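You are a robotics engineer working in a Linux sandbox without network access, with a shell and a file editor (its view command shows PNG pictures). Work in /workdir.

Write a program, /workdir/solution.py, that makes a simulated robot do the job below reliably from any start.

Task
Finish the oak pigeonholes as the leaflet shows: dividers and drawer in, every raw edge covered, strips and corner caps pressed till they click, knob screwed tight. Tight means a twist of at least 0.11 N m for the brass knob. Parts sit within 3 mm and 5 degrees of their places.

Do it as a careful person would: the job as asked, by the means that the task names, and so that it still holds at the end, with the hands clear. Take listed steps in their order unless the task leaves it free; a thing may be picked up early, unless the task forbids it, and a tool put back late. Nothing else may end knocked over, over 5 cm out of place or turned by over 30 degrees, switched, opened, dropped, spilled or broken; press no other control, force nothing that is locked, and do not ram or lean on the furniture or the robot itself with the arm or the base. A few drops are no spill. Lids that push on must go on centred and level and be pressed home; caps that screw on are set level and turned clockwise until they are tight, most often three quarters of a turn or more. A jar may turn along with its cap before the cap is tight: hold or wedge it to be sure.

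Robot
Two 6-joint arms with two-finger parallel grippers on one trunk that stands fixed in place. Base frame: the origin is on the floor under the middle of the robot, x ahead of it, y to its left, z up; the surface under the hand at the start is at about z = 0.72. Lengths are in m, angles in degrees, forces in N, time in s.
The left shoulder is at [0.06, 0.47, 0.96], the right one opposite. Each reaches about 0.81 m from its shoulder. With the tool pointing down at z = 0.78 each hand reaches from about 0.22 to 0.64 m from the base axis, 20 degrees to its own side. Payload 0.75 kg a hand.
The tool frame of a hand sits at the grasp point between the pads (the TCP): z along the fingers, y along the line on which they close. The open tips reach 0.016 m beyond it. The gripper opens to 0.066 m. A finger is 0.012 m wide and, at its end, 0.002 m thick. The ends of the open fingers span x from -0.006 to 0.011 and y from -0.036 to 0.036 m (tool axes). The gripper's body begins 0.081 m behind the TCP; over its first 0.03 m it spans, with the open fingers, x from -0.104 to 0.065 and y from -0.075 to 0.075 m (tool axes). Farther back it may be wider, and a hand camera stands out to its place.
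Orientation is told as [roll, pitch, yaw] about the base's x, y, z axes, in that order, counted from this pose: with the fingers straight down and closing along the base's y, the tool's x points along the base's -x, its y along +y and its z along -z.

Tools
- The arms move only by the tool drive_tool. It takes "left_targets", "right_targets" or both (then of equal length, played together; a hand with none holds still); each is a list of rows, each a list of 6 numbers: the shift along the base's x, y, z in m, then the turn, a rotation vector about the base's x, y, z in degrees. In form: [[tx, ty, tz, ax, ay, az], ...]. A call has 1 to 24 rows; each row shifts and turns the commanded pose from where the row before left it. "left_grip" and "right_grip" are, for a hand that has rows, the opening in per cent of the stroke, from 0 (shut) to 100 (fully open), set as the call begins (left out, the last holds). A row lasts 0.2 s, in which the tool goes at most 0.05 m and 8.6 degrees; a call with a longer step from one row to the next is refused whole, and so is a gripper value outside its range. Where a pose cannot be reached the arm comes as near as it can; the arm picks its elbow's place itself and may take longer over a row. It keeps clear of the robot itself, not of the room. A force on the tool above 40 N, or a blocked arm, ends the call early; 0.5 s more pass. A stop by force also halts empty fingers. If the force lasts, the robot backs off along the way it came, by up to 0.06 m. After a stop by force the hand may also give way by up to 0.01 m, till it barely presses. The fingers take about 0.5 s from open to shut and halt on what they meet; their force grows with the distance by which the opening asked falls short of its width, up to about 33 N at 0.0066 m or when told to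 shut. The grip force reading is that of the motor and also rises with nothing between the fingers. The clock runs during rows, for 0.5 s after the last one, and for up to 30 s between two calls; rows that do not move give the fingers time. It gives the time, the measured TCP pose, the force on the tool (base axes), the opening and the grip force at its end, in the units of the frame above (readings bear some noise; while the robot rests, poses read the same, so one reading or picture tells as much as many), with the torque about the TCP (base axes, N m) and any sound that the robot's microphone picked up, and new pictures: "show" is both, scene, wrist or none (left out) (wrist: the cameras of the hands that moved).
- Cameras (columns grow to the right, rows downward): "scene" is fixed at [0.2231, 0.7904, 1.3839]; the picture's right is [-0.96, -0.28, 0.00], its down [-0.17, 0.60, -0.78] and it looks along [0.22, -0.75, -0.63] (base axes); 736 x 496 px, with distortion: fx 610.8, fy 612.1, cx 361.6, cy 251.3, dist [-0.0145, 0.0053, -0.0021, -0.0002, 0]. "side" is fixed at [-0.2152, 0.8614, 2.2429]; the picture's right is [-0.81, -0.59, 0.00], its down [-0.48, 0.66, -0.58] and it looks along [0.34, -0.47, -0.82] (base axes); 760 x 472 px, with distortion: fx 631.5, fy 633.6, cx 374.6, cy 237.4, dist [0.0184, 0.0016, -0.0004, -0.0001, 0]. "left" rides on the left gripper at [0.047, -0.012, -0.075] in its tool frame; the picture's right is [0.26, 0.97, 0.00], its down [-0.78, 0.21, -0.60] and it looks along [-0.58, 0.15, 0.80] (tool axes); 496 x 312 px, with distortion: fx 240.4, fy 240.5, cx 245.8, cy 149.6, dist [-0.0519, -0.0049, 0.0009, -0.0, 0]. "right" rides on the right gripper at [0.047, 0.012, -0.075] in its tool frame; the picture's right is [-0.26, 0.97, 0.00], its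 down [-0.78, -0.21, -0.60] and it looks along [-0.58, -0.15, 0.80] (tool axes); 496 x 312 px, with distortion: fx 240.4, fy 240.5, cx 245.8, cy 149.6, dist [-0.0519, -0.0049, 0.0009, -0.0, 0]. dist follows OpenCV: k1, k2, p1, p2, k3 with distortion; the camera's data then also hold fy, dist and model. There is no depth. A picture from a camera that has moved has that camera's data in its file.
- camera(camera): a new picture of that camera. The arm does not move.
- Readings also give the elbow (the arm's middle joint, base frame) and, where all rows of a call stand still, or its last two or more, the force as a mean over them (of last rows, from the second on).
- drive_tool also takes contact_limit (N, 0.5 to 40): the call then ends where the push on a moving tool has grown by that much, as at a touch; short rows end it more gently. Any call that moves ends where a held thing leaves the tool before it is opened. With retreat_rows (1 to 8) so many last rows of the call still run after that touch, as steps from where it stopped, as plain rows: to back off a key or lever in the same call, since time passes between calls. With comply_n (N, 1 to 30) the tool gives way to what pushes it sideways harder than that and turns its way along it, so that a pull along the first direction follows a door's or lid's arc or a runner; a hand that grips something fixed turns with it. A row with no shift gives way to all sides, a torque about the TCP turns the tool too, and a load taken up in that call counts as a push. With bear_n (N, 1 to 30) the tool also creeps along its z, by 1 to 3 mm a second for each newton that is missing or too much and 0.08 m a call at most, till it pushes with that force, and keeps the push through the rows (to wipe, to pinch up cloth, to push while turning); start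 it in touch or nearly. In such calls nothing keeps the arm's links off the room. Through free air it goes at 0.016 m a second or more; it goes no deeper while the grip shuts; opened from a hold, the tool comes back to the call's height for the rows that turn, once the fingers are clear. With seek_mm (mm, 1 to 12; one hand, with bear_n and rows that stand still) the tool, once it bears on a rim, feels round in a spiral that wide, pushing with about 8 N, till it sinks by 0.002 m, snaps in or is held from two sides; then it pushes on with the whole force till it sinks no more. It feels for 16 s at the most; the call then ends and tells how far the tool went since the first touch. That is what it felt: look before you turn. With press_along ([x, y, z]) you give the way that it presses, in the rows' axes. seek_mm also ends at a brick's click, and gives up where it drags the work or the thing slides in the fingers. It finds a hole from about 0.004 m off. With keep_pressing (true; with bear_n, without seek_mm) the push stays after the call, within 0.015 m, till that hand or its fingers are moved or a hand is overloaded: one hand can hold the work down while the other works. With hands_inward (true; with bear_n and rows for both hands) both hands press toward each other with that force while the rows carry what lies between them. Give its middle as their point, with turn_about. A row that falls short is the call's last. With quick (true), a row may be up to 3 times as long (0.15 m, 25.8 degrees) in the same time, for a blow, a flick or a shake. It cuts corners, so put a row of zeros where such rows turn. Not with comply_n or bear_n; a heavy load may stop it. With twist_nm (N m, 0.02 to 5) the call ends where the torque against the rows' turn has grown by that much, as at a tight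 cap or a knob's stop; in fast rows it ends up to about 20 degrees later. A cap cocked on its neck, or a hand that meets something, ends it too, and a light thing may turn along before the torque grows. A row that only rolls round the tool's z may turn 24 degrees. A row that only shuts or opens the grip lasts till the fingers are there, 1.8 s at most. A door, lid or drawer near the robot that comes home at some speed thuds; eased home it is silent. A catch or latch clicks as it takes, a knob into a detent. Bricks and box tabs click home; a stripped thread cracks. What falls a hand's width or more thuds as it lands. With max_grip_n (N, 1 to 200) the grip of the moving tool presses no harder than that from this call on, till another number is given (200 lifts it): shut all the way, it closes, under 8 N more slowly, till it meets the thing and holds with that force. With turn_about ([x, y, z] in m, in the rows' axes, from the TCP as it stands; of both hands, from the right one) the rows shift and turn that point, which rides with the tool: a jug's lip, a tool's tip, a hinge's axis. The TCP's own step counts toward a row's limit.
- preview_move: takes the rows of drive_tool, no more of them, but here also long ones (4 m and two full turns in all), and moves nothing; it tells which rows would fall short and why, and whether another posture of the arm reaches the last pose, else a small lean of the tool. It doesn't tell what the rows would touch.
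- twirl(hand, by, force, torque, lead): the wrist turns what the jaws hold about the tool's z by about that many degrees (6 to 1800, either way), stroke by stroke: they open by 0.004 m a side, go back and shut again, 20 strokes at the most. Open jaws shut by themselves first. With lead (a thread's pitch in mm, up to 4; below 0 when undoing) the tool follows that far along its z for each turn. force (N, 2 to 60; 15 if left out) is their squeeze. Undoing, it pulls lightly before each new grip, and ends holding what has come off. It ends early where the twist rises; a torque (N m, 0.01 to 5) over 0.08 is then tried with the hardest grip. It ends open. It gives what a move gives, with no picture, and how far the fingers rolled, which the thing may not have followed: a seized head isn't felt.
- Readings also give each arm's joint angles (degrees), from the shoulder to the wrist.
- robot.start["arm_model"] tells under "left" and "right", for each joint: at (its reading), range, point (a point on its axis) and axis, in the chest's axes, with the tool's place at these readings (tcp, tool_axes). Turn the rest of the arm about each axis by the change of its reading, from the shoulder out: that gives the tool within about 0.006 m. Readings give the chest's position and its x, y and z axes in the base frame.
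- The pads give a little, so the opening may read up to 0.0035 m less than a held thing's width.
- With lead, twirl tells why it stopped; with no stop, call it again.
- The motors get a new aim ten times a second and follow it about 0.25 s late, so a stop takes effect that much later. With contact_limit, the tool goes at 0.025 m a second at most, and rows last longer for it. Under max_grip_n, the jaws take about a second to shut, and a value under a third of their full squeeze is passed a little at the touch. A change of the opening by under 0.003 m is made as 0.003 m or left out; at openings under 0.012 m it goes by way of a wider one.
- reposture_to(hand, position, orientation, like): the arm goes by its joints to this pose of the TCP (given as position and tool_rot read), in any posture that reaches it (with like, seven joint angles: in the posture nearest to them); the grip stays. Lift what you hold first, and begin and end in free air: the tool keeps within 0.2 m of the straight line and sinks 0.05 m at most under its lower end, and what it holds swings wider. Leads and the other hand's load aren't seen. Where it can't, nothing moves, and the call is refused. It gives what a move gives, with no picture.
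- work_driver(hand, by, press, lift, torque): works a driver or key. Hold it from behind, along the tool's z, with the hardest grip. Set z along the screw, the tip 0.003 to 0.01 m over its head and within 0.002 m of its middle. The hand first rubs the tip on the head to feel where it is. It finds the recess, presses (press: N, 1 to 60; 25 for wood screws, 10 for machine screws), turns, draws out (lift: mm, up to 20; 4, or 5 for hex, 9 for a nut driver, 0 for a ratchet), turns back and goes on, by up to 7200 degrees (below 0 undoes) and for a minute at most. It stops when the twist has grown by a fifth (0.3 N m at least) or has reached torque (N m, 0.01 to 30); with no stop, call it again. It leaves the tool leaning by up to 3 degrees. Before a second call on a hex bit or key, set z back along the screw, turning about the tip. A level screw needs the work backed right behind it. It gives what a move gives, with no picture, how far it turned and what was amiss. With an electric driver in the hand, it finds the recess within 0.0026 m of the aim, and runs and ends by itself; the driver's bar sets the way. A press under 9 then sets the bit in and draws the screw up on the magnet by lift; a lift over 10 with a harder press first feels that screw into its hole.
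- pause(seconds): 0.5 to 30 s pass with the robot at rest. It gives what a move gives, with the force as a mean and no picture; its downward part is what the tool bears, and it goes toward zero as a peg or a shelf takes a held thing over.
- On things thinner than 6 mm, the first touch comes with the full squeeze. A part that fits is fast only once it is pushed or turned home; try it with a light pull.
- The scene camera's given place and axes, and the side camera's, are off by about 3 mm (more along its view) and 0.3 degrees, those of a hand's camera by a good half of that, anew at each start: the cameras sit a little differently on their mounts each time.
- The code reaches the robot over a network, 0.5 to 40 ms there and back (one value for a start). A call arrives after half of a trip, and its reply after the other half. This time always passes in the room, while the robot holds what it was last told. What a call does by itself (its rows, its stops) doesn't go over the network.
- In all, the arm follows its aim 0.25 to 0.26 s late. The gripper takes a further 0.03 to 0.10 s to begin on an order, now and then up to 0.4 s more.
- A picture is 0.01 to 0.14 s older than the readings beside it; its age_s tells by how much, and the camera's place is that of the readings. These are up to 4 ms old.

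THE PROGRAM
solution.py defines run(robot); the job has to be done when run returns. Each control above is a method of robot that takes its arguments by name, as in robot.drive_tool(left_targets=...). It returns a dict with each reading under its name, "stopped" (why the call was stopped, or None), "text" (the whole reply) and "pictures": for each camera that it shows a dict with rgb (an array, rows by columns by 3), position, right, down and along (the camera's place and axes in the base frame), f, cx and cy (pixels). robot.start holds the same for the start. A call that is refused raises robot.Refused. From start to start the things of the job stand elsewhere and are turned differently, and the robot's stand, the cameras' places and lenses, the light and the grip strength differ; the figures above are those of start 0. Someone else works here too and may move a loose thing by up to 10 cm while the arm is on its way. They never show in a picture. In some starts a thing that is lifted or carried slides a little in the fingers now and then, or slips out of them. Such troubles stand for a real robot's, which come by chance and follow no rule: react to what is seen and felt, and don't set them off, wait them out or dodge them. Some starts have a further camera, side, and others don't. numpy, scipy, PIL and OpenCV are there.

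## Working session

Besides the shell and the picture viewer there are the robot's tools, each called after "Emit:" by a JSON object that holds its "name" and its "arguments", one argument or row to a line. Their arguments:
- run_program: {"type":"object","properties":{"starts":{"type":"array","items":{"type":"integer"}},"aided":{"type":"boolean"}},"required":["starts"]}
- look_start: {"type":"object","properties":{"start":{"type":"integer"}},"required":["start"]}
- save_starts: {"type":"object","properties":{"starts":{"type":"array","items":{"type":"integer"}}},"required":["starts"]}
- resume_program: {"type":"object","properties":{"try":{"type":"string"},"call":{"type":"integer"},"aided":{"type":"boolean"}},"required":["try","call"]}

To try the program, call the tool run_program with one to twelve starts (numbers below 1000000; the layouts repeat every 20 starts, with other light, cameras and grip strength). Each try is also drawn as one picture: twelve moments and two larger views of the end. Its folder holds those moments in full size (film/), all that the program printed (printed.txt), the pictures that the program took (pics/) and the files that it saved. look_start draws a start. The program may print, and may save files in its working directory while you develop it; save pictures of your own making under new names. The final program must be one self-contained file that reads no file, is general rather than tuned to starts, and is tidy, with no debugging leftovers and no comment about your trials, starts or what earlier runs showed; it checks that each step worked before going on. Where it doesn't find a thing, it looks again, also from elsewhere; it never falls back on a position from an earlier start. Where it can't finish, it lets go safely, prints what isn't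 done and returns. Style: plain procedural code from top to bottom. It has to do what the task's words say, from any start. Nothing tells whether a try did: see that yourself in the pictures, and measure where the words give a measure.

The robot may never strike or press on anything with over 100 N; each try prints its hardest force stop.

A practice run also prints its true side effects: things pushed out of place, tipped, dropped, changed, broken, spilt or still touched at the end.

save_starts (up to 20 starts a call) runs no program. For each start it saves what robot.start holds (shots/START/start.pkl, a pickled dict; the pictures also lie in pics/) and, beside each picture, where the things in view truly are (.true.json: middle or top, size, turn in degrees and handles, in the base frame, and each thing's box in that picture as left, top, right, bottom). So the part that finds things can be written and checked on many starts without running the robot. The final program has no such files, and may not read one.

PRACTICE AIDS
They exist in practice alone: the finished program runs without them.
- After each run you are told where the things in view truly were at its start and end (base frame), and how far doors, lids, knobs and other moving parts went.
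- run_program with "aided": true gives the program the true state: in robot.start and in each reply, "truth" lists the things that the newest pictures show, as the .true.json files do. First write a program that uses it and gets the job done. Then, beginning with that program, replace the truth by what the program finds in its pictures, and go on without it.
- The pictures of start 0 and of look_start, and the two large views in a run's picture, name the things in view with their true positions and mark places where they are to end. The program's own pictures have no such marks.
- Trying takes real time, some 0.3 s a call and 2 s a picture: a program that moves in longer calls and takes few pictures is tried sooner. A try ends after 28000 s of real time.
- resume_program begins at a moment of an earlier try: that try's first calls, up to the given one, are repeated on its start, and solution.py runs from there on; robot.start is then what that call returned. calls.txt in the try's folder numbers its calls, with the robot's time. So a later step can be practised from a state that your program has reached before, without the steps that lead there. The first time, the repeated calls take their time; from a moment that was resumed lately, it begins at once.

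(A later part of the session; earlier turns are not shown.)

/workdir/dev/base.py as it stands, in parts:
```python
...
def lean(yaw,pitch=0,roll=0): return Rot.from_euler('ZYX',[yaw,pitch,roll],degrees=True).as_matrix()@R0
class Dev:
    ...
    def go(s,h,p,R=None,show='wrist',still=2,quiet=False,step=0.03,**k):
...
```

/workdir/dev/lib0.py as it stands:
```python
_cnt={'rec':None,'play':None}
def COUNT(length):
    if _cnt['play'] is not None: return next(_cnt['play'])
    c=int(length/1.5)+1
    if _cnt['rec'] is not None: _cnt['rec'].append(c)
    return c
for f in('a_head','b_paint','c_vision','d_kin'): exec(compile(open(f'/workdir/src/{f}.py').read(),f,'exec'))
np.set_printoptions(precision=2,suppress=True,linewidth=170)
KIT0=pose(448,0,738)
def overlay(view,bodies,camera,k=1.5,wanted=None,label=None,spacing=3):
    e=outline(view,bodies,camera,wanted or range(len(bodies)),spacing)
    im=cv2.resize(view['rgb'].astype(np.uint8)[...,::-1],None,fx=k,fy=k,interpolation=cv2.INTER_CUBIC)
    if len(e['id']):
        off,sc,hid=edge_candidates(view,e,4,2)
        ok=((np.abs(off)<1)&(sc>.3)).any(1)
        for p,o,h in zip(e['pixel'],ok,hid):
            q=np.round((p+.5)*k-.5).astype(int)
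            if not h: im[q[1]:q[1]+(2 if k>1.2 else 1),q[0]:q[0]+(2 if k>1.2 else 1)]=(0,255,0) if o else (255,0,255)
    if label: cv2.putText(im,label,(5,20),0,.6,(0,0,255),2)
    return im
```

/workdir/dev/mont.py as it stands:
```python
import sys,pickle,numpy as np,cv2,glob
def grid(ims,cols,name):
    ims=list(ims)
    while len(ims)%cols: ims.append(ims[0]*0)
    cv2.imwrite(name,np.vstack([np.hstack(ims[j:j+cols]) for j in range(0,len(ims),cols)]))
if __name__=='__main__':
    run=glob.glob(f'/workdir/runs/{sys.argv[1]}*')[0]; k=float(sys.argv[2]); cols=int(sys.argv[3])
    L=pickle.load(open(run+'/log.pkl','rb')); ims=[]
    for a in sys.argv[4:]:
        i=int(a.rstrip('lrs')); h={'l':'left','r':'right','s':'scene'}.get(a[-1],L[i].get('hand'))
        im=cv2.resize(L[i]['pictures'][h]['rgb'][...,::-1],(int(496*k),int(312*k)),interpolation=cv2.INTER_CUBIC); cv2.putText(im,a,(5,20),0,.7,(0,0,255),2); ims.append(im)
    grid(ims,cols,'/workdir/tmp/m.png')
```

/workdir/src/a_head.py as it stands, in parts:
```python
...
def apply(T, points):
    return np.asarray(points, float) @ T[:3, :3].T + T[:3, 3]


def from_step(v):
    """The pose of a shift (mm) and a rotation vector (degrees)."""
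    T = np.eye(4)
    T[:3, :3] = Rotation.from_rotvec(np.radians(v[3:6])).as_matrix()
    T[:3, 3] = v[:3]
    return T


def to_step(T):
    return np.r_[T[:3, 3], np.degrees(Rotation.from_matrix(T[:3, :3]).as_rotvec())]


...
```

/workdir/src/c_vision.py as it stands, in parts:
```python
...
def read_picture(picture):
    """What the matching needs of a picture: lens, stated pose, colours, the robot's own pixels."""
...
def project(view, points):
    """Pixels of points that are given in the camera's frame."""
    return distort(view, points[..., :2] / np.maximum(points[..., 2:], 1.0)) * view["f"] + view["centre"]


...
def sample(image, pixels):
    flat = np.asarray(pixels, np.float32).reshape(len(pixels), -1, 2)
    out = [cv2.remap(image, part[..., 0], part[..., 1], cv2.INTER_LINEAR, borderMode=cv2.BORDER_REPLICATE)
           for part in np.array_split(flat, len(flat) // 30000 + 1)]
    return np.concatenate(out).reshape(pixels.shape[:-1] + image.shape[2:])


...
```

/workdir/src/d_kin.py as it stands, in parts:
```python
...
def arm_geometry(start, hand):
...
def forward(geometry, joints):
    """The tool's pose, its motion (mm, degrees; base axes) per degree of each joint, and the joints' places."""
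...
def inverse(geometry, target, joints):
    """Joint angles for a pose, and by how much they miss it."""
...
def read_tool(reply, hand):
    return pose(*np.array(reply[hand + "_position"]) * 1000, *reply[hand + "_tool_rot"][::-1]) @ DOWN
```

Emit:
{"name": "run_program", "arguments": {
  "starts": [3]
}}

```text
start 3: the program ran to its end; ended at 111 s after 110 calls; force stops 0; side effects: none; picture: runs/004_start3/film.png
truly, at the start (base frame, m): upright divider middle [0.503, 0.375, 0.768], turned -90.0 degrees; upright divider middle [0.503, 0.325, 0.768], turned -90.0 degrees; short divider middle [0.558, 0.275, 0.768], turned 0.0 degrees; short divider middle [0.448, 0.275, 0.768], turned 0.0 degrees; short divider middle [0.558, 0.225, 0.768], turned 0.0 degrees; little drawer middle [0.443, 0.21, 0.784], turned 0.0 degrees; corner cap middle [0.338, 0.375, 0.739], turned -90.0 degrees; corner cap middle [0.338, 0.333, 0.739], turned -90.0 degrees; corner cap middle [0.338, 0.291, 0.739], turned -90.0 degrees; corner cap middle [0.338, 0.249, 0.739], turned -90.0 degrees; long edge strip middle [0.448, -0.22, 0.747], turned 0.0 degrees; medium edge strip middle [0.398, -0.298, 0.747], turned -90.0 degrees; medium edge strip middle [0.398, -0.376, 0.747], turned -90.0 degrees; long edge strip middle [0.448, -0.259, 0.747], turned 0.0 degrees; medium edge strip middle [0.398, -0.337, 0.747], turned -90.0 degrees; medium edge strip middle [0.398, -0.415, 0.747], turned -90.0 degrees
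truly, at the end (base frame, m): upright divider middle [0.503, 0.375, 0.768], turned -90.0 degrees; upright divider middle [0.503, 0.325, 0.768], turned -90.0 degrees; short divider middle [0.558, 0.275, 0.768], turned 0.0 degrees; short divider middle [0.448, 0.275, 0.768], turned 0.0 degrees; short divider middle [0.558, 0.225, 0.768], turned 0.0 degrees; little drawer middle [0.443, 0.21, 0.784], turned 0.0 degrees; corner cap middle [0.338, 0.375, 0.739], turned -90.0 degrees; corner cap middle [0.338, 0.333, 0.739], turned -90.0 degrees; corner cap middle [0.338, 0.291, 0.739], turned -90.0 degrees; corner cap middle [0.338, 0.249, 0.739], turned -90.0 degrees; long edge strip middle [0.448, -0.22, 0.747], turned 0.0 degrees; medium edge strip middle [0.398, -0.298, 0.747], turned -90.0 degrees; medium edge strip middle [0.398, -0.376, 0.747], turned -90.0 degrees; long edge strip middle [0.448, -0.259, 0.747], turned 0.0 degrees; medium edge strip middle [0.398, -0.337, 0.747], turned -90.0 degrees; medium edge strip middle [0.398, -0.415, 0.747], turned -90.0 degrees

r 1.05 [1.34 1.01 1.96 1.26 1.05 1.24] [-2.2, -1.2, -0.8] [0.07, -0.01, -0.02]
r 0.90 [1.36 1.01 1.83 1.   0.74 1.25] [-1.4, -1.4, -0.2] [-0.02, 0.04, -0.09]
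r 0.75 [1.14 1.06 1.54 0.95 0.72 1.15] [-3.2, -3.4, -0.1] [0.07, -0.03, -0.1]
r 0.60 [0.95 1.01 1.45 0.9  0.41 1.07] [-2.4, -1.5, 0.0] [0.02, 0.05, -0.11]
r 0.45 [0.78 0.99 1.4  0.9  0.44 0.9 ] [-4.3, -2.5, -0.5] [0.04, 0.03, -0.11]
r 0.30 [0.73 1.   1.22 0.34 0.16 0.62] [-2.9, -2.1, 0.0] [-0.05, 0.05, -0.04]
r 0.15 [0.43 0.98 1.21 0.42 0.09 0.5 ] [-3.3, -2.3, 0.0] [-0.01, 0.04, -0.06]
r 0.00 [ 0.33  0.73  1.01  0.43 -0.1   0.39] [-5.6, -4.0, -0.5] [0.03, -0.02, -0.09]
r -0.15 [ 0.24  0.67  0.87 -0.12 -0.5   0.28] [-2.3, -2.0, 0.6] [-0.02, 0.1, -0.02]
r -0.30 [ 0.06  0.66  0.87 -0.1  -0.64  0.09] [-4.4, -1.7, 1.2] [-0.1, 0.04, -0.08]
r -0.45 [-0.15  0.45  0.77 -0.09 -0.9  -0.13] [-3.3, -1.4, 0.7] [-0.04, 0.03, -0.05]
r -0.60 [-0.14  0.29  0.66 -0.47 -0.91 -0.09] [-4.9, -3.3, 0.5] [0.03, 0.03, -0.04]
r -0.75 [-0.4   0.    0.31 -0.45 -0.99 -0.25] [-5.6, -3.9, 0.5] [0.01, 0.05, -0.07]
r -0.90 [-0.49 -0.35 -0.28 -0.72 -0.92 -0.76] [-1.6, -0.3, -0.1] [-0.04, 0.0, -0.08]
r -1.05 [-0.74 -0.32 -0.16 -0.71 -1.16 -0.81] [-4.8, -3.0, -0.3] [-0.07, 0.01, -0.01]
r -1.20 [-0.75 -0.69 -0.5  -1.08 -1.16 -0.9 ] [-5.0, -3.0, 0.8] [-0.02, 0.03, -0.03]
r -1.35 [-1.09 -0.74 -0.52 -1.06 -1.34 -1.14] [-5.7, -3.7, 0.5] [-0.04, -0.01, -0.08]
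r -1.50 [-1.25 -0.78 -0.58 -1.12 -2.04 -1.18] [-1.9, 0.0, 1.2] [0.0, 0.08, -0.05]
r -1.50 [-1.27 -0.77 -0.56 -1.12 -2.05 -1.21] [-2.1, -0.5, 0.7] [0.01, 0.05, -0.06]
r -1.35 [-1.28 -0.73 -0.41 -1.1  -2.29 -1.22] [2.2, 2.3, 0.7] [-0.01, 0.03, -0.04]
r -1.20 [-1.27 -0.81 -0.4  -1.16 -1.33 -1.19] [-3.5, -2.8, -0.5] [0.03, -0.01, 0.08]
r -1.05 [-1.31 -0.8  -0.38 -1.06 -1.54 -1.26] [1.7, 1.5, 0.7] [-0.07, 0.02, 0.06]
r -0.90 [-1.04 -0.77 -0.27 -1.03 -1.26 -1.  ] [-1.7, -1.2, -0.4] [0.0, -0.07, 0.05]
r -0.75 [-0.9  -0.82 -0.36 -0.97 -1.14 -0.88] [2.9, 1.1, -0.2] [-0.04, -0.06, 0.06]
r -0.60 [-0.9  -0.77 -0.25 -0.39 -1.   -0.87] [2.2, 1.3, -0.9] [0.02, -0.05, -0.02]
r -0.45 [-0.64 -0.72  0.19 -0.45 -0.96 -0.79] [6.2, 4.0, -1.1] [-0.04, 0.02, 0.11]
r -0.30 [-0.45 -0.81  0.37 -0.41 -0.87 -0.72] [5.9, 4.0, -0.8] [-0.07, 0.0, 0.04]
r -0.15 [-0.38 -0.76  0.55 -0.01 -0.53 -0.38] [3.2, 3.0, -1.8] [-0.03, -0.08, 0.04]
r -0.00 [-0.16 -0.7   0.52 -0.01 -0.44 -0.16] [5.4, 3.4, -1.1] [0.04, -0.08, 0.07]
110 right [ 350. -300. 1000.] -> [ 350.2 -297.1 1001.6] [0.2, 0.1, -0.2] [3.2, 3.5, -0.9] None 110.8 []
```

```bash
cd /workdir; grep -E '^(l|r) ' runs/004_start3/printed.txt | head -44; grep -E '^[0-9]+ 0' runs/004_start3/printed.txt | head -8 | tr '\n' ';';  python3 dev/mont.py 004 1.5 2 2 5 6 8 12 16
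```

```text
l 0.00 [-0.21  1.03  2.62  0.01 -1.31 -0.01] [-6.0, 8.1, -0.6] [-0.05, 0.01, -0.05]
l 0.15 [-0.17  1.02  2.61  0.01 -1.31  0.23] [-3.8, 4.4, -1.1] [-0.04, -0.06, -0.07]
l 0.30 [ 0.08  0.97  2.29  0.09 -0.69  0.27] [-4.4, 5.4, -0.3] [0.05, 0.03, -0.03]
l 0.45 [ 0.17  1.04  2.44  0.02 -0.84  0.47] [-0.6, 1.4, 0.3] [0.05, -0.05, -0.04]
l 0.60 [ 0.22  0.89  2.23  0.44 -0.79  0.5 ] [2.5, -3.3, 0.6] [0.0, -0.07, 0.02]
l 0.75 [ 0.36  1.02  2.39  0.68 -0.05  0.52] [-2.7, 3.0, 0.3] [-0.01, -0.07, -0.01]
l 0.90 [ 0.61  0.99  2.34  0.69 -0.03  0.77] [-0.7, 1.7, -0.5] [-0.04, -0.04, -0.04]
l 1.05 [0.8  0.86 2.24 0.7  0.07 0.96] [4.9, -5.0, 0.3] [0.01, -0.04, -0.06]
l 1.20 [0.9  1.02 2.54 1.15 0.34 1.13] [2.0, -0.9, -0.5] [0.02, -0.04, -0.06]
l 1.35 [1.1  1.   2.65 1.16 0.34 1.23] [5.7, -5.8, 0.1] [0.07, 0.0, -0.06]
l 1.50 [1.26 1.03 3.42 1.2  0.17 1.46] [3.0, -3.1, -1.1] [-0.02, -0.07, -0.04]
l 1.50 [1.28 1.09 3.52 1.28 0.33 1.58] [1.7, -0.1, -0.8] [-0.03, -0.02, -0.07]
l 1.35 [1.26 1.05 3.25 1.28 0.56 1.47] [-2.1, 3.8, -1.3] [-0.03, -0.05, -0.03]
l 1.20 [1.26 1.08 3.23 1.27 0.47 1.47] [-3.6, 2.8, -2.4] [-0.02, 0.04, 0.02]
l 1.05 [1.26 1.04 2.56 1.32 0.61 1.48] [-4.9, 4.7, -2.1] [-0.05, 0.03, 0.07]
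l 0.90 [1.28 1.07 2.58 0.94 0.29 1.43] [-3.7, 2.5, -1.0] [0.01, 0.06, 0.08]
l 0.75 [1.19 1.05 2.51 0.71 0.13 1.24] [-3.8, 3.3, -0.7] [0.0, 0.04, 0.07]
l 0.60 [ 0.98  1.03  2.47  0.54 -0.4   0.94] [0.6, -0.2, 0.7] [0.01, 0.07, 0.08]
l 0.45 [ 0.82  1.02  2.01  0.53 -0.09  0.79] [-6.5, 6.3, -0.3] [-0.06, 0.03, 0.06]
l 0.30 [ 0.67  0.99  1.96  0.23 -0.63  0.66] [1.2, -0.8, 1.5] [-0.01, 0.06, 0.05]
l 0.15 [ 0.52  0.81  1.98  0.23 -0.55  0.51] [-6.4, 6.6, -0.6] [-0.07, 0.01, 0.01]
l 0.00 [ 0.5   0.82  1.99 -0.13 -0.88  0.4 ] [-4.9, 5.2, 0.1] [0.01, 0.04, 0.08]
l -0.15 [ 0.24  0.4   1.5  -0.06 -0.74  0.24] [-6.7, 7.2, -1.3] [-0.03, 0.02, 0.05]
l -0.30 [ 0.16  0.31  1.31 -0.36 -1.06  0.08] [-3.3, 3.2, 0.3] [0.02, 0.04, 0.08]
l -0.45 [-0.13  0.14  1.19 -0.35 -0.97 -0.21] [-7.4, 7.2, -1.2] [-0.02, 0.0, 0.06]
l -0.60 [-0.18  0.04  1.14 -0.64 -1.16 -0.35] [-6.4, 5.7, -0.2] [-0.03, 0.01, 0.06]
l -0.75 [-0.38 -0.4   0.59 -0.64 -1.05 -0.54] [-7.8, 6.8, -1.6] [-0.06, 0.01, 0.04]
l -0.90 [-0.46 -0.39  0.63 -0.92 -1.22 -0.7 ] [-7.7, 7.1, -0.1] [0.02, 0.03, 0.04]
l -1.05 [-0.69 -0.45  0.75 -0.92 -1.41 -0.93] [-6.6, 6.7, -0.3] [0.0, 0.1, 0.08]
l -1.20 [-0.9  -0.72  0.32 -1.   -2.02 -1.14] [-0.6, 0.6, 1.2] [-0.01, 0.08, 0.06]
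l -1.35 [-1.11 -0.88  0.2  -0.99 -1.93 -1.34] [-7.6, 7.1, -0.5] [-0.05, 0.0, 0.02]
l -1.50 [-1.22 -0.68  0.62 -1.27 -2.72 -1.53] [-1.0, 0.0, 1.0] [-0.01, 0.01, 0.08]
l -1.50 [-1.27 -0.68  0.64 -1.27 -2.74 -1.58] [-1.4, 0.4, 0.7] [-0.01, 0.05, 0.06]
l -1.35 [-1.27 -0.84  0.37 -1.27 -2.48 -1.49] [0.4, -0.3, 0.7] [-0.04, 0.0, 0.01]
l -1.20 [-1.26 -0.8   0.77 -1.27 -2.7  -1.56] [4.9, -4.2, 1.0] [0.02, 0.09, -0.02]
l -1.05 [-1.28 -0.77  0.73 -1.28 -1.78 -0.99] [-3.8, 4.4, -0.7] [0.0, -0.06, 0.01]
l -0.90 [-1.11 -0.74  0.91 -1.28 -2.06 -0.92] [4.6, -3.9, 1.5] [0.08, 0.02, -0.04]
l -0.75 [-1.11 -0.71  0.94 -0.85 -1.5  -0.86] [-3.2, 3.9, -1.8] [-0.05, -0.04, -0.07]
l -0.60 [-0.83 -0.71  0.9  -0.85 -1.46 -0.67] [2.7, -2.6, 0.1] [0.05, 0.0, -0.06]
l -0.45 [-0.64 -0.69  1.19 -0.78 -1.65 -0.48] [6.5, -5.5, 0.6] [0.05, 0.0, 0.0]
l -0.30 [-0.57 -0.77  1.33 -0.2  -1.47 -0.36] [4.5, -5.8, 0.0] [0.02, -0.05, -0.04]
l -0.15 [-0.53 -0.6   1.86 -0.13 -1.61 -0.33] [9.1, -7.6, 0.2] [0.06, -0.01, -0.08]
l -0.00 [-0.27 -0.35  2.29 -0.04 -1.16 -0.08] [-1.2, 0.8, -1.3] [-0.04, -0.03, -0.06]
r 0.00 [-0.08  1.01  1.6   0.18 -0.86 -0.24] [-4.5, -3.6, 0.2] [0.05, -0.02, 0.03]
100 0.0659 0.0;80 0.053 0.0;60 0.0402 0.0;40 0.0261 0.1;25 0.0172 0.1;18 0.0121 0.1;0 0.0 23.1;100 0.0659 0.1;
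```

View /workdir/tmp/m.png

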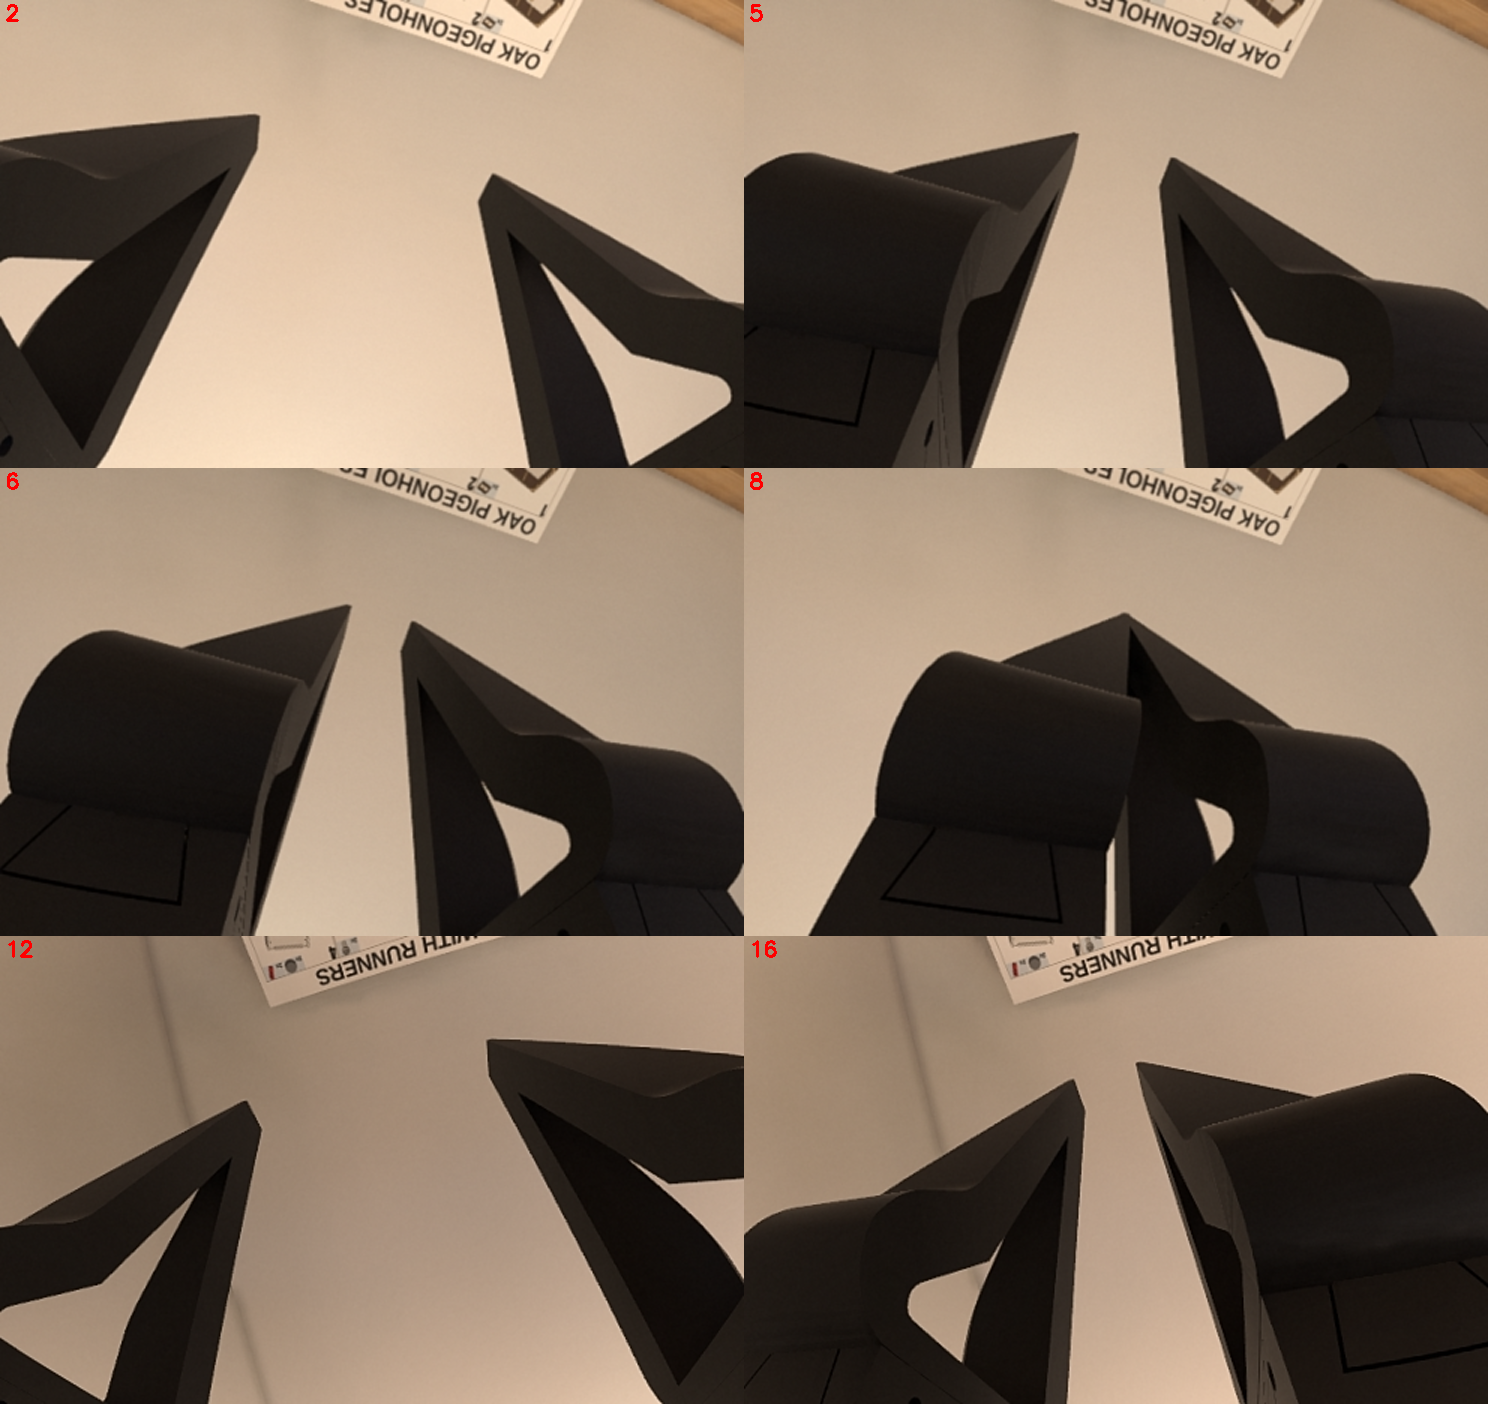

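```bash
cd /workdir; cat > tmp/a.py <<'E'
import pickle,numpy as np
L=pickle.load(open('runs/004_start3/log.pkl','rb'))
for r in L[21:45]: print(r['clock'],r['left_joint angles'],r['left_position'],r['left_tool_rot'])
E
python3 tmp/a.py
cat > solution.py <<'E'
import sys; sys.path.insert(0,'/workdir/dev')
from base import *
import lib0
from lib0 import arm_geometry,forward,inverse,JOINTS,read_tool,gap
def run(robot):
    D=Dev(robot); go=D.go
    h='left';p=[0.45,0.10,0.90]
    r=go(h,p,lean(0),show='none')
    G=arm_geometry(robot.start,h)
    C=np.eye(4);C[:3,3]=np.array(p)*1000;C[:3,:3]=lean(0)
    q0,_=inverse(G,C,np.array(r[h+'_joint angles'])[JOINTS])
    cur=[C]
    def path(qs,**k):
        rows=[]
        for q in qs:
            T=forward(G,q)[0]; g=gap(T,cur[0]); cur[0]=T; rows.append([float(x) for x in np.r_[g[:3]/1000,g[3:]]])
        return robot.drive_tool(left_targets=rows,**k)
    S=np.array([1,1,-1,1,1,1.])
    rng=np.random.default_rng(0)
    for name,seq in(('fast',[-2,-2,0,0,0]),('ramp',[-2,-2,-1.5,-1,-.5,0,0,0]),('slow',[-2,-2,-1.6,-1.2,-.9,-.6,-.4,-.2,0,0,0]),('dither',[-2,2,-1.5,1.5,-1,1,-.6,.6,-.3,0,0])):
        E=[];Q=[]
        for k in range(12):
            qt=q0+rng.uniform(-.3,.3,6)*(k>3)
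            r=path([qt+a*S for a in seq]); T=read_tool(r,h)
            E.append(gap(T,forward(G,qt)[0])); Q.append(np.array(r[h+'_joint angles'])[JOINTS]-qt)
            if k in(1,2,3,4,5): print(name,E[-1],Q[-1])
        r=robot.pause(seconds=2); print('after pause',gap(read_tool(r,h),T))
        print(name,'STD',np.std(E[1:],0),np.std(Q[1:],0),'mean',np.mean(Q[1:],0))
E
```

```text
38.4 [46.2, 48.2, 0.0, 45.5, 0.1, 86.6, 46.4] [0.4486, 0.0645, 0.8964] [0.2, 0.2, 0.2]
39.1 [46.2, 48.2, 0.0, 45.4, 0.1, 86.6, 46.4] [0.4486, 0.0644, 0.8964] [0.2, 0.2, 0.2]
39.8 [46.2, 48.2, 0.0, 45.4, 0.1, 86.6, 46.6] [0.4483, 0.0641, 0.8964] [0.2, 0.2, 0.4]
40.8 [46.5, 48.2, 0.0, 45.2, 0.1, 87.2, 46.7] [0.4457, 0.063, 0.8976] [0.4, 0.5, 0.2]
41.5 [46.6, 48.2, 0.0, 45.2, 0.1, 87.1, 46.9] [0.4452, 0.0625, 0.8975] [0.4, 0.4, 0.3]
42.2 [46.6, 48.2, 0.0, 45.3, 0.5, 87.0, 46.9] [0.4441, 0.0608, 0.8971] [0.1, 0.7, 0.3]
43.0 [46.8, 48.2, 0.0, 45.2, 0.7, 87.9, 46.9] [0.4404, 0.0615, 0.8976] [0.5, 1.4, 0.2]
43.7 [47.0, 48.2, 0.0, 45.2, 0.7, 87.9, 47.2] [0.4387, 0.0598, 0.8976] [0.5, 1.4, 0.2]
44.4 [47.2, 48.2, 0.0, 45.4, 0.7, 87.8, 47.4] [0.4372, 0.0586, 0.8968] [0.6, 1.5, 0.2]
45.3 [47.3, 48.2, 0.0, 45.4, 1.2, 88.2, 47.5] [0.4341, 0.0583, 0.8969] [0.6, 2.1, 0.3]
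46.0 [47.5, 48.2, 0.0, 45.6, 1.2, 88.2, 47.6] [0.4323, 0.0573, 0.8961] [0.7, 2.2, 0.2]
46.7 [47.7, 48.2, 0.0, 46.3, 1.2, 88.1, 47.9] [0.4295, 0.0579, 0.8925] [1.1, 2.6, 0.3]
47.5 [47.7, 48.2, 0.0, 46.3, 1.3, 88.3, 47.9] [0.4285, 0.0582, 0.8926] [1.2, 2.8, 0.4]
48.2 [47.7, 48.2, 0.0, 46.1, 1.3, 88.5, 47.9] [0.4288, 0.0582, 0.8936] [1.2, 2.8, 0.3]
49.0 [47.7, 48.2, 0.0, 46.1, 1.3, 88.4, 47.9] [0.4291, 0.0579, 0.894] [1.1, 2.7, 0.3]
49.7 [47.7, 48.2, 0.0, 45.5, 1.3, 88.5, 47.9] [0.4304, 0.0563, 0.8971] [0.7, 2.4, 0.3]
50.4 [47.7, 48.2, 0.0, 45.4, 1.0, 88.3, 47.8] [0.4319, 0.0562, 0.8972] [0.7, 1.9, 0.2]
51.2 [47.6, 48.2, 0.0, 45.4, 0.8, 88.0, 47.6] [0.4337, 0.0568, 0.8973] [0.7, 1.6, 0.1]
51.9 [47.4, 48.2, 0.0, 45.4, 0.6, 87.4, 47.3] [0.437, 0.0571, 0.8973] [0.4, 1.1, 0.0]
52.6 [47.2, 48.2, 0.0, 44.9, 0.6, 87.8, 47.1] [0.4386, 0.0577, 0.8996] [0.3, 1.0, 0.0]
53.4 [47.1, 48.2, 0.0, 44.9, 0.3, 87.3, 47.0] [0.4418, 0.0579, 0.8995] [0.1, 0.4, 0.0]
54.1 [47.0, 48.5, 0.0, 44.8, 0.3, 87.4, 46.9] [0.4425, 0.0593, 0.8976] [0.3, 0.6, 0.0]
54.8 [46.9, 48.5, 0.0, 44.8, 0.0, 87.1, 46.8] [0.4444, 0.0595, 0.8977] [0.3, 0.1, -0.1]
55.6 [46.7, 48.8, 0.0, 44.4, 0.0, 87.1, 46.6] [0.4467, 0.0604, 0.8961] [0.3, 0.2, 0.0]
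```

Emit:
{"name": "run_program", "arguments": {
  "starts": [3]
}}

```text
start 3: the program crashed; ended at 87 s after 41 calls; force stops 0; side effects: none; picture: runs/005_start3/film.png
truly, at the start (base frame, m): upright divider middle [0.503, 0.375, 0.768], turned -90.0 degrees; upright divider middle [0.503, 0.325, 0.768], turned -90.0 degrees; short divider middle [0.558, 0.275, 0.768], turned 0.0 degrees; short divider middle [0.448, 0.275, 0.768], turned 0.0 degrees; short divider middle [0.558, 0.225, 0.768], turned 0.0 degrees; little drawer middle [0.443, 0.21, 0.784], turned 0.0 degrees; corner cap middle [0.338, 0.375, 0.739], turned -90.0 degrees; corner cap middle [0.338, 0.333, 0.739], turned -90.0 degrees; corner cap middle [0.338, 0.291, 0.739], turned -90.0 degrees; corner cap middle [0.338, 0.249, 0.739], turned -90.0 degrees; long edge strip middle [0.448, -0.22, 0.747], turned 0.0 degrees; medium edge strip middle [0.398, -0.298, 0.747], turned -90.0 degrees; medium edge strip middle [0.398, -0.376, 0.747], turned -90.0 degrees; long edge strip middle [0.448, -0.259, 0.747], turned 0.0 degrees; medium edge strip middle [0.398, -0.337, 0.747], turned -90.0 degrees; medium edge strip middle [0.398, -0.415, 0.747], turned -90.0 degrees
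truly, at the end (base frame, m): upright divider middle [0.503, 0.375, 0.768], turned -90.0 degrees; upright divider middle [0.503, 0.325, 0.768], turned -90.0 degrees; short divider middle [0.558, 0.275, 0.768], turned 0.0 degrees; short divider middle [0.448, 0.275, 0.768], turned 0.0 degrees; short divider middle [0.558, 0.225, 0.768], turned 0.0 degrees; little drawer middle [0.443, 0.21, 0.784], turned 0.0 degrees; corner cap middle [0.338, 0.375, 0.739], turned -90.0 degrees; corner cap middle [0.338, 0.333, 0.739], turned -90.0 degrees; corner cap middle [0.338, 0.291, 0.739], turned -90.0 degrees; corner cap middle [0.338, 0.249, 0.739], turned -90.0 degrees; long edge strip middle [0.448, -0.22, 0.747], turned 0.0 degrees; medium edge strip middle [0.398, -0.298, 0.747], turned -90.0 degrees; medium edge strip middle [0.398, -0.376, 0.747], turned -90.0 degrees; long edge strip middle [0.448, -0.259, 0.747], turned 0.0 degrees; medium edge strip middle [0.398, -0.337, 0.747], turned -90.0 degrees; medium edge strip middle [0.398, -0.415, 0.747], turned -90.0 degrees
1 left [450. 100. 900.] -> [448.4 105.4 896.4] [0.4, 0.2, 0.3] [-5.8, 5.6, -0.6] None 2.6 []
fast [-2.3  3.6 -2.6  0.1  0.1 -0.1] [-0.08 -0.83  1.92 -0.03 -0.92 -0.24]
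fast [-2.   3.6 -2.7  0.2 -0.1 -0.2] [-0.08 -0.83  1.92 -0.23 -1.02 -0.24]
fast [-2.   3.9 -1.8  0.   0.1 -0.2] [-0.18 -0.93  1.92  0.07 -0.92 -0.34]
fast [-1.9   4.18 -1.62  0.37 -0.04 -0.27] [-0.05 -0.76  1.72 -0.31 -0.63 -0.33]
fast [-2.35  4.16 -2.16  0.18  0.21 -0.19] [-0.1  -0.86  1.84 -0.06 -0.74 -0.32]
after pause [ 0.3 -0.2  0.1 -0.1 -0.1  0. ]
fast STD [0.67 0.54 0.49 0.13 0.11 0.09] [0.08 0.1  0.16 0.14 0.15 0.14] mean [-0.09 -0.85  1.96 -0.07 -0.91 -0.23]
ramp [-1.3  4.8 -3.7  0.3  0.1 -0. ] [-0.18 -0.63  1.82 -0.13 -0.82 -0.14]
ramp [-1.2  5.2 -2.2  0.2  0.  -0. ] [-0.28 -0.93  2.12 -0.13 -1.12 -0.24]
ramp [-1.5  4.9 -2.7  0.2  0.3 -0.1] [-0.28 -0.73  1.82 -0.03 -0.72 -0.44]
ramp [-1.17  5.27 -2.44  0.09  0.    0.22] [-0.27 -0.91  2.18 -0.12 -1.11 -0.08]
ramp [-2.    5.6  -2.34  0.26 -0.07  0.02] [-0.16 -1.08  2.36 -0.15 -1.09 -0.2 ]
after pause [ 0.  -0.4  0.1  0.   0.   0. ]
ramp STD [0.34 0.34 0.44 0.08 0.1  0.11] [0.07 0.14 0.18 0.06 0.16 0.13] mean [-0.24 -0.92  2.09 -0.09 -1.01 -0.23]
slow [-1.2  5.1 -1.6  0.3 -0.  -0.1] [-0.18 -0.93  2.02 -0.23 -0.82 -0.24]
slow [-1.1  5.5 -1.3  0.2  0.  -0. ] [-0.28 -1.03  2.02 -0.13 -0.92 -0.24]
slow [-1.   5.  -0.7  0.3 -0.2 -0.1] [-0.18 -0.93  1.82 -0.33 -0.82 -0.24]
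slow [-1.48  5.03 -0.83  0.35 -0.16 -0.03] [-0.11 -0.94  1.91 -0.42 -0.81 -0.15]
slow [-2.07  5.28 -1.43  0.02  0.12  0.23] [-0.31 -1.12  2.22  0.1  -1.08 -0.09]
after pause [ 0.  -0.4  0.  -0.1 -0.  -0.1]
slow STD [0.32 0.4  0.58 0.11 0.12 0.09] [0.08 0.11 0.17 0.15 0.16 0.1 ] mean [-0.25 -1.07  2.04 -0.2  -0.86 -0.19]
Traceback (most recent call last):
  File "solution.py", line 24, in run
    r=path([qt+a*S for a in seq]); T=read_tool(r,h)
  File "solution.py", line 17, in path
    return robot.drive_tool(left_targets=rows,**k)
           ~~~~~~~~~~~~~~~~^^^^^^^^^^^^^^^^^^^^^^^
Refused: row 2 steps farther than a row can; nothing moved
```

```bash
cd /workdir; head -12 runs/005_start3/printed.txt
```

```text
1 left [450. 100. 900.] -> [448.4 105.4 896.4] [0.4, 0.2, 0.3] [-5.8, 5.6, -0.6] None 2.6 []
fast [-2.3  3.6 -2.6  0.1  0.1 -0.1] [-0.08 -0.83  1.92 -0.03 -0.92 -0.24]
fast [-2.   3.6 -2.7  0.2 -0.1 -0.2] [-0.08 -0.83  1.92 -0.23 -1.02 -0.24]
fast [-2.   3.9 -1.8  0.   0.1 -0.2] [-0.18 -0.93  1.92  0.07 -0.92 -0.34]
fast [-1.9   4.18 -1.62  0.37 -0.04 -0.27] [-0.05 -0.76  1.72 -0.31 -0.63 -0.33]
fast [-2.35  4.16 -2.16  0.18  0.21 -0.19] [-0.1  -0.86  1.84 -0.06 -0.74 -0.32]
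after pause [ 0.3 -0.2  0.1 -0.1 -0.1  0. ]
fast STD [0.67 0.54 0.49 0.13 0.11 0.09] [0.08 0.1  0.16 0.14 0.15 0.14] mean [-0.09 -0.85  1.96 -0.07 -0.91 -0.23]
ramp [-1.3  4.8 -3.7  0.3  0.1 -0. ] [-0.18 -0.63  1.82 -0.13 -0.82 -0.14]
ramp [-1.2  5.2 -2.2  0.2  0.  -0. ] [-0.28 -0.93  2.12 -0.13 -1.12 -0.24]
ramp [-1.5  4.9 -2.7  0.2  0.3 -0.1] [-0.28 -0.73  1.82 -0.03 -0.72 -0.44]
ramp [-1.17  5.27 -2.44  0.09  0.    0.22] [-0.27 -0.91  2.18 -0.12 -1.11 -0.08]
```

```bash
cd /workdir; cat > tmp/a.py <<'E'
import sys; sys.path.insert(0,'dev')
from lib0 import *; import pickle
from scipy.optimize import least_squares
L=pickle.load(open('runs/003_start3/log.pkl','rb'))
C=pickle.load(open('tmp/cams.pkl','rb')); p,cams=pickle.load(open('tmp/ba.pkl','rb'))
for h in('right','left'):
    G=arm_geometry(L[0],h); D=[]
    for c,cam in zip(C,cams):
        i=int(c[2].split('.')[1]); r=L[i]
        if r['hand']!=h or i in(43,45,46): continue
        D.append((i,r,cam,read_picture(c[0])['stated']))
    X=from_step(np.mean([to_step(inv(read_tool(r,h))@s) for i,r,cam,s in D],0)); print(to_step(X))
    data=[]
    for i,r,cam,s in D:
        q,_=inverse(G,s@inv(X),np.array(r[h+'_joint angles'])[JOINTS])
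        T,J,pts=forward(G,q)
        qp=np.array([x for x in L[:i] if x.get('hand',h)==h][-1][h+'_joint angles'])[JOINTS]
        tau=np.zeros(6)
        for k,m,c in((2,.8,(pts[1]+pts[2])/2),(4,.7,(pts[2]+pts[4])/2),(6,1.0,apply(T,[-15,0,-120]))):
            tau[:k]+=(np.cross(c-pts[:k],[0,0,-9.81e-3*m])*J[3:,:k].T).sum(1)
        data.append((q,tau,np.sign(q-qp),KIT0@cam))
    def res(x,mode):
        out=[]
        for q,tau,sg,cam in data:
            qq=q+x[:6]+(x[12:18]*tau if mode>0 else 0)+(x[18:24]*sg if mode>1 else 0)+(x[30:36]*np.tanh(tau*30) if mode>1 else 0)
            T=from_step(x[24:30])@forward(G,qq)[0]
            out.append(gap(cam@inv(X@from_step(x[6:12])),T)*[1,1,1,4,4,4])
        return np.r_[np.concatenate(out),x[:24]*.1,x[24:30]*[1,1,1,10,10,10],x[30:]*.1]
    for mode in(0,1,2):
        s=least_squares(res,np.zeros(36),args=(mode,),loss='soft_l1',f_scale=.5); e=s.fun[:-36].reshape(-1,6)/[1,1,1,4,4,4]
        print(h,mode,'rms',e.std(0)); print(s.x.reshape(6,6))
    print(e)
E
python3 tmp/a.py
```

```text
[ 47.15  12.52 -75.44 -25.69 -33.38 100.89]
right 0 rms [0.26 0.49 0.32 0.11 0.05 0.03]
[[-0.33 -0.45 -0.04  1.2   1.73  0.65]
 [ 0.73  1.9   1.7  -0.28 -0.03  0.02]
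 [-0.    0.   -0.    0.    0.   -0.  ]
 [ 0.   -0.   -0.   -0.   -0.   -0.  ]
 [-0.49  0.92  0.05  0.14  0.4  -0.03]
 [ 0.    0.    0.    0.    0.    0.  ]]
right 1 rms [0.22 0.51 0.32 0.11 0.05 0.03]
[[-0.34 -0.32 -0.06  1.23  1.75  0.63]
 [ 0.71  1.88  1.74 -0.27 -0.04  0.01]
 [-0.   -0.01 -0.01  0.03 -0.28 -0.93]
 [-0.    0.   -0.    0.   -0.   -0.  ]
 [-0.4   0.53  0.07  0.12  0.38 -0.02]
 [ 0.    0.    0.    0.    0.    0.  ]]
right 2 rms [0.23 0.51 0.34 0.11 0.05 0.03]
[[-0.36 -0.14 -0.02  1.25  1.73  0.63]
 [ 0.71  1.88  1.69 -0.26 -0.04  0.01]
 [-0.   -0.01 -0.01 -0.01 -0.29 -0.01]
 [-0.01  0.01  0.01 -0.02  0.02  0.  ]
 [-0.23  0.35  0.06  0.11  0.37 -0.01]
 [-0.   -0.14 -0.02 -0.   -0.01 -0.2 ]]
[[-0.01 -0.66 -0.62  0.02 -0.06  0.01]
 [-0.02 -0.66  0.1   0.19 -0.04  0.02]
 [ 0.18  0.32 -0.06  0.05  0.01  0.04]
 [-0.1   0.52  0.02  0.01  0.13 -0.03]
 [ 0.24 -0.22 -0.59  0.18 -0.01  0.05]
 [-0.46  0.29 -0.13 -0.1  -0.06 -0.03]
 [-0.25 -0.03 -0.69 -0.37 -0.01 -0.03]
 [-0.56 -0.11 -0.53 -0.02 -0.05 -0.02]
 [-0.37 -0.25  0.23 -0.05 -0.04 -0.02]
 [ 0.07  0.29 -0.22 -0.   -0.01  0.01]
 [ 0.22  0.04  0.66 -0.05  0.05  0.02]
 [ 0.23  0.37  0.36  0.05  0.06  0.01]
 [-0.16  0.01  0.14  0.12  0.04 -0.02]
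 [ 0.07  0.02 -0.11  0.01  0.02 -0.01]
 [ 0.14  0.15  0.19  0.01  0.08 -0.  ]
 [ 0.12 -0.29  0.14  0.    0.02 -0.02]
 [ 0.13  0.12  0.61 -0.07 -0.06 -0.03]
 [-0.11  0.26  0.25 -0.06  0.05  0.03]
 [-0.2   0.14  0.15 -0.01  0.09  0.01]
 [-0.02  0.12  0.09 -0.04  0.02  0.01]
 [-0.14 -0.02 -0.2  -0.08  0.01 -0.07]
 [-0.01 -0.1   0.05 -0.04  0.01 -0.03]
 [ 0.18  0.33  0.02 -0.04  0.08 -0.01]
 [ 0.38 -2.06 -0.1   0.18 -0.    0.09]]
[ 47.63 -13.01 -76.17 -31.14 -23.97  72.53]
left 0 rms [0.21 0.28 0.47 0.14 0.07 0.03]
[[-0.3   0.11 -0.61  1.06 -0.17  0.62]
 [-1.03 -0.27 -0.42 -0.02 -0.19  0.17]
 [ 0.    0.    0.   -0.   -0.   -0.  ]
 [-0.    0.   -0.    0.    0.    0.  ]
 [-4.72 -0.51 -0.02 -0.08  0.17  0.06]
 [ 0.    0.    0.    0.    0.    0.  ]]
left 1 rms [0.21 0.31 0.45 0.14 0.05 0.04]
[[-0.32  0.35 -0.47  1.08 -0.18  0.59]
 [-1.   -0.2  -0.57 -0.   -0.19  0.17]
 [ 0.   -0.02 -0.06 -0.12  0.21 -0.12]
 [ 0.    0.    0.   -0.    0.   -0.  ]
 [-4.25 -0.39  0.01 -0.08  0.12  0.06]
 [ 0.    0.    0.    0.    0.    0.  ]]
left 2 rms [0.2  0.37 0.43 0.1  0.08 0.05]
[[-0.27  0.15  0.07  1.2  -0.15  0.64]
 [-1.08 -0.53 -0.45  0.05 -0.2   0.18]
 [ 0.   -0.01 -0.21  3.04  1.33 -0.01]
 [-0.02  0.03 -0.03 -0.02  0.01 -0.03]
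 [-1.68 -0.12 -0.   -0.08  0.01  0.06]
 [-0.    0.15  0.07 -0.4  -0.21 -0.19]]
[[ 0.09  0.8   0.36  0.05 -0.01 -0.04]
 [-0.4  -0.12 -0.21 -0.03 -0.04  0.01]
 [ 0.01  0.02 -0.14  0.1  -0.01  0.02]
 [-0.16 -0.51 -0.31  0.06 -0.05  0.02]
 [-0.21  0.1  -0.55  0.09 -0.08 -0.01]
 [-0.11  0.04 -0.57  0.05 -0.04  0.02]
 [ 0.12 -0.69  0.09 -0.04  0.02 -0.15]
 [ 0.07  0.09  0.05 -0.07  0.06  0.  ]
 [-0.11 -0.44  0.14 -0.11  0.07 -0.05]
 [-0.    0.28 -0.19  0.02 -0.02  0.03]
 [-0.12 -0.01 -0.22 -0.06  0.02  0.04]
 [ 0.22 -0.03  0.1  -0.13 -0.02  0.06]
 [ 0.34  0.77  0.98 -0.03 -0.04  0.08]
 [ 0.15  0.4   0.29  0.02  0.06 -0.01]
 [-0.06 -0.07  0.06 -0.04  0.06 -0.07]
 [ 0.14 -0.33  0.03 -0.05  0.   -0.01]
 [-0.49  0.05 -0.17  0.    0.01  0.01]
 [-0.05 -0.04 -0.01 -0.15  0.08 -0.06]
 [-0.06 -0.2   1.17  0.34  0.28  0.05]]
```

```bash
cd /workdir; cat > tmp/a.py <<'E'
import sys; sys.path.insert(0,'dev')
from lib0 import *; import pickle; from mont import grid
L=pickle.load(open('runs/004_start3/log.pkl','rb'))
X={'right':from_step(np.array([47.15,12.52,-75.44,-25.69,-33.38,100.89]))@from_step(np.array([.73,1.9,1.7,-.28,-.03,.02])),
   'left':from_step(np.array([47.63,-13.01,-76.17,-31.14,-23.97,72.53]))@from_step(np.array([-1.03,-.27,-.42,-.02,-.19,.17]))}
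ims=[]
for i,s in((2,1),(4,1),(12,-1),(14,-1),(2,-1),(12,1)):
    r=L[i];h=r['hand'];v=read_picture(r['pictures'][h]);w=r[h+'_grip_width']*500
    xs,zs=np.meshgrid(np.arange(-40,50,.2),np.arange(-75,25,.2))
    P=np.stack([xs,xs*0+s*w,zs],-1)
    im=sample(v['rgb'],project(v,apply(inv(X[h]),P)))
    im=(np.clip(im/120,0,1)**.6*255).astype(np.uint8)[...,::-1].copy()
    for x in range(-40,50,10): cv2.line(im,((x+40)*5,0),((x+40)*5,500),(0,160,0) if x else (0,0,255),1); cv2.putText(im,str(x),((x+40)*5,12),0,.4,(255,0,0))
    for z in range(-70,25,10): cv2.line(im,(0,(z+75)*5),(450,(z+75)*5),(0,160,0) if z else (0,0,255),1); cv2.putText(im,str(z),(0,(z+75)*5),0,.4,(255,0,0))
    ims.append(im)
grid(ims,3,'tmp/m.png')
E
python3 tmp/a.py
```

```text
(no output)
```

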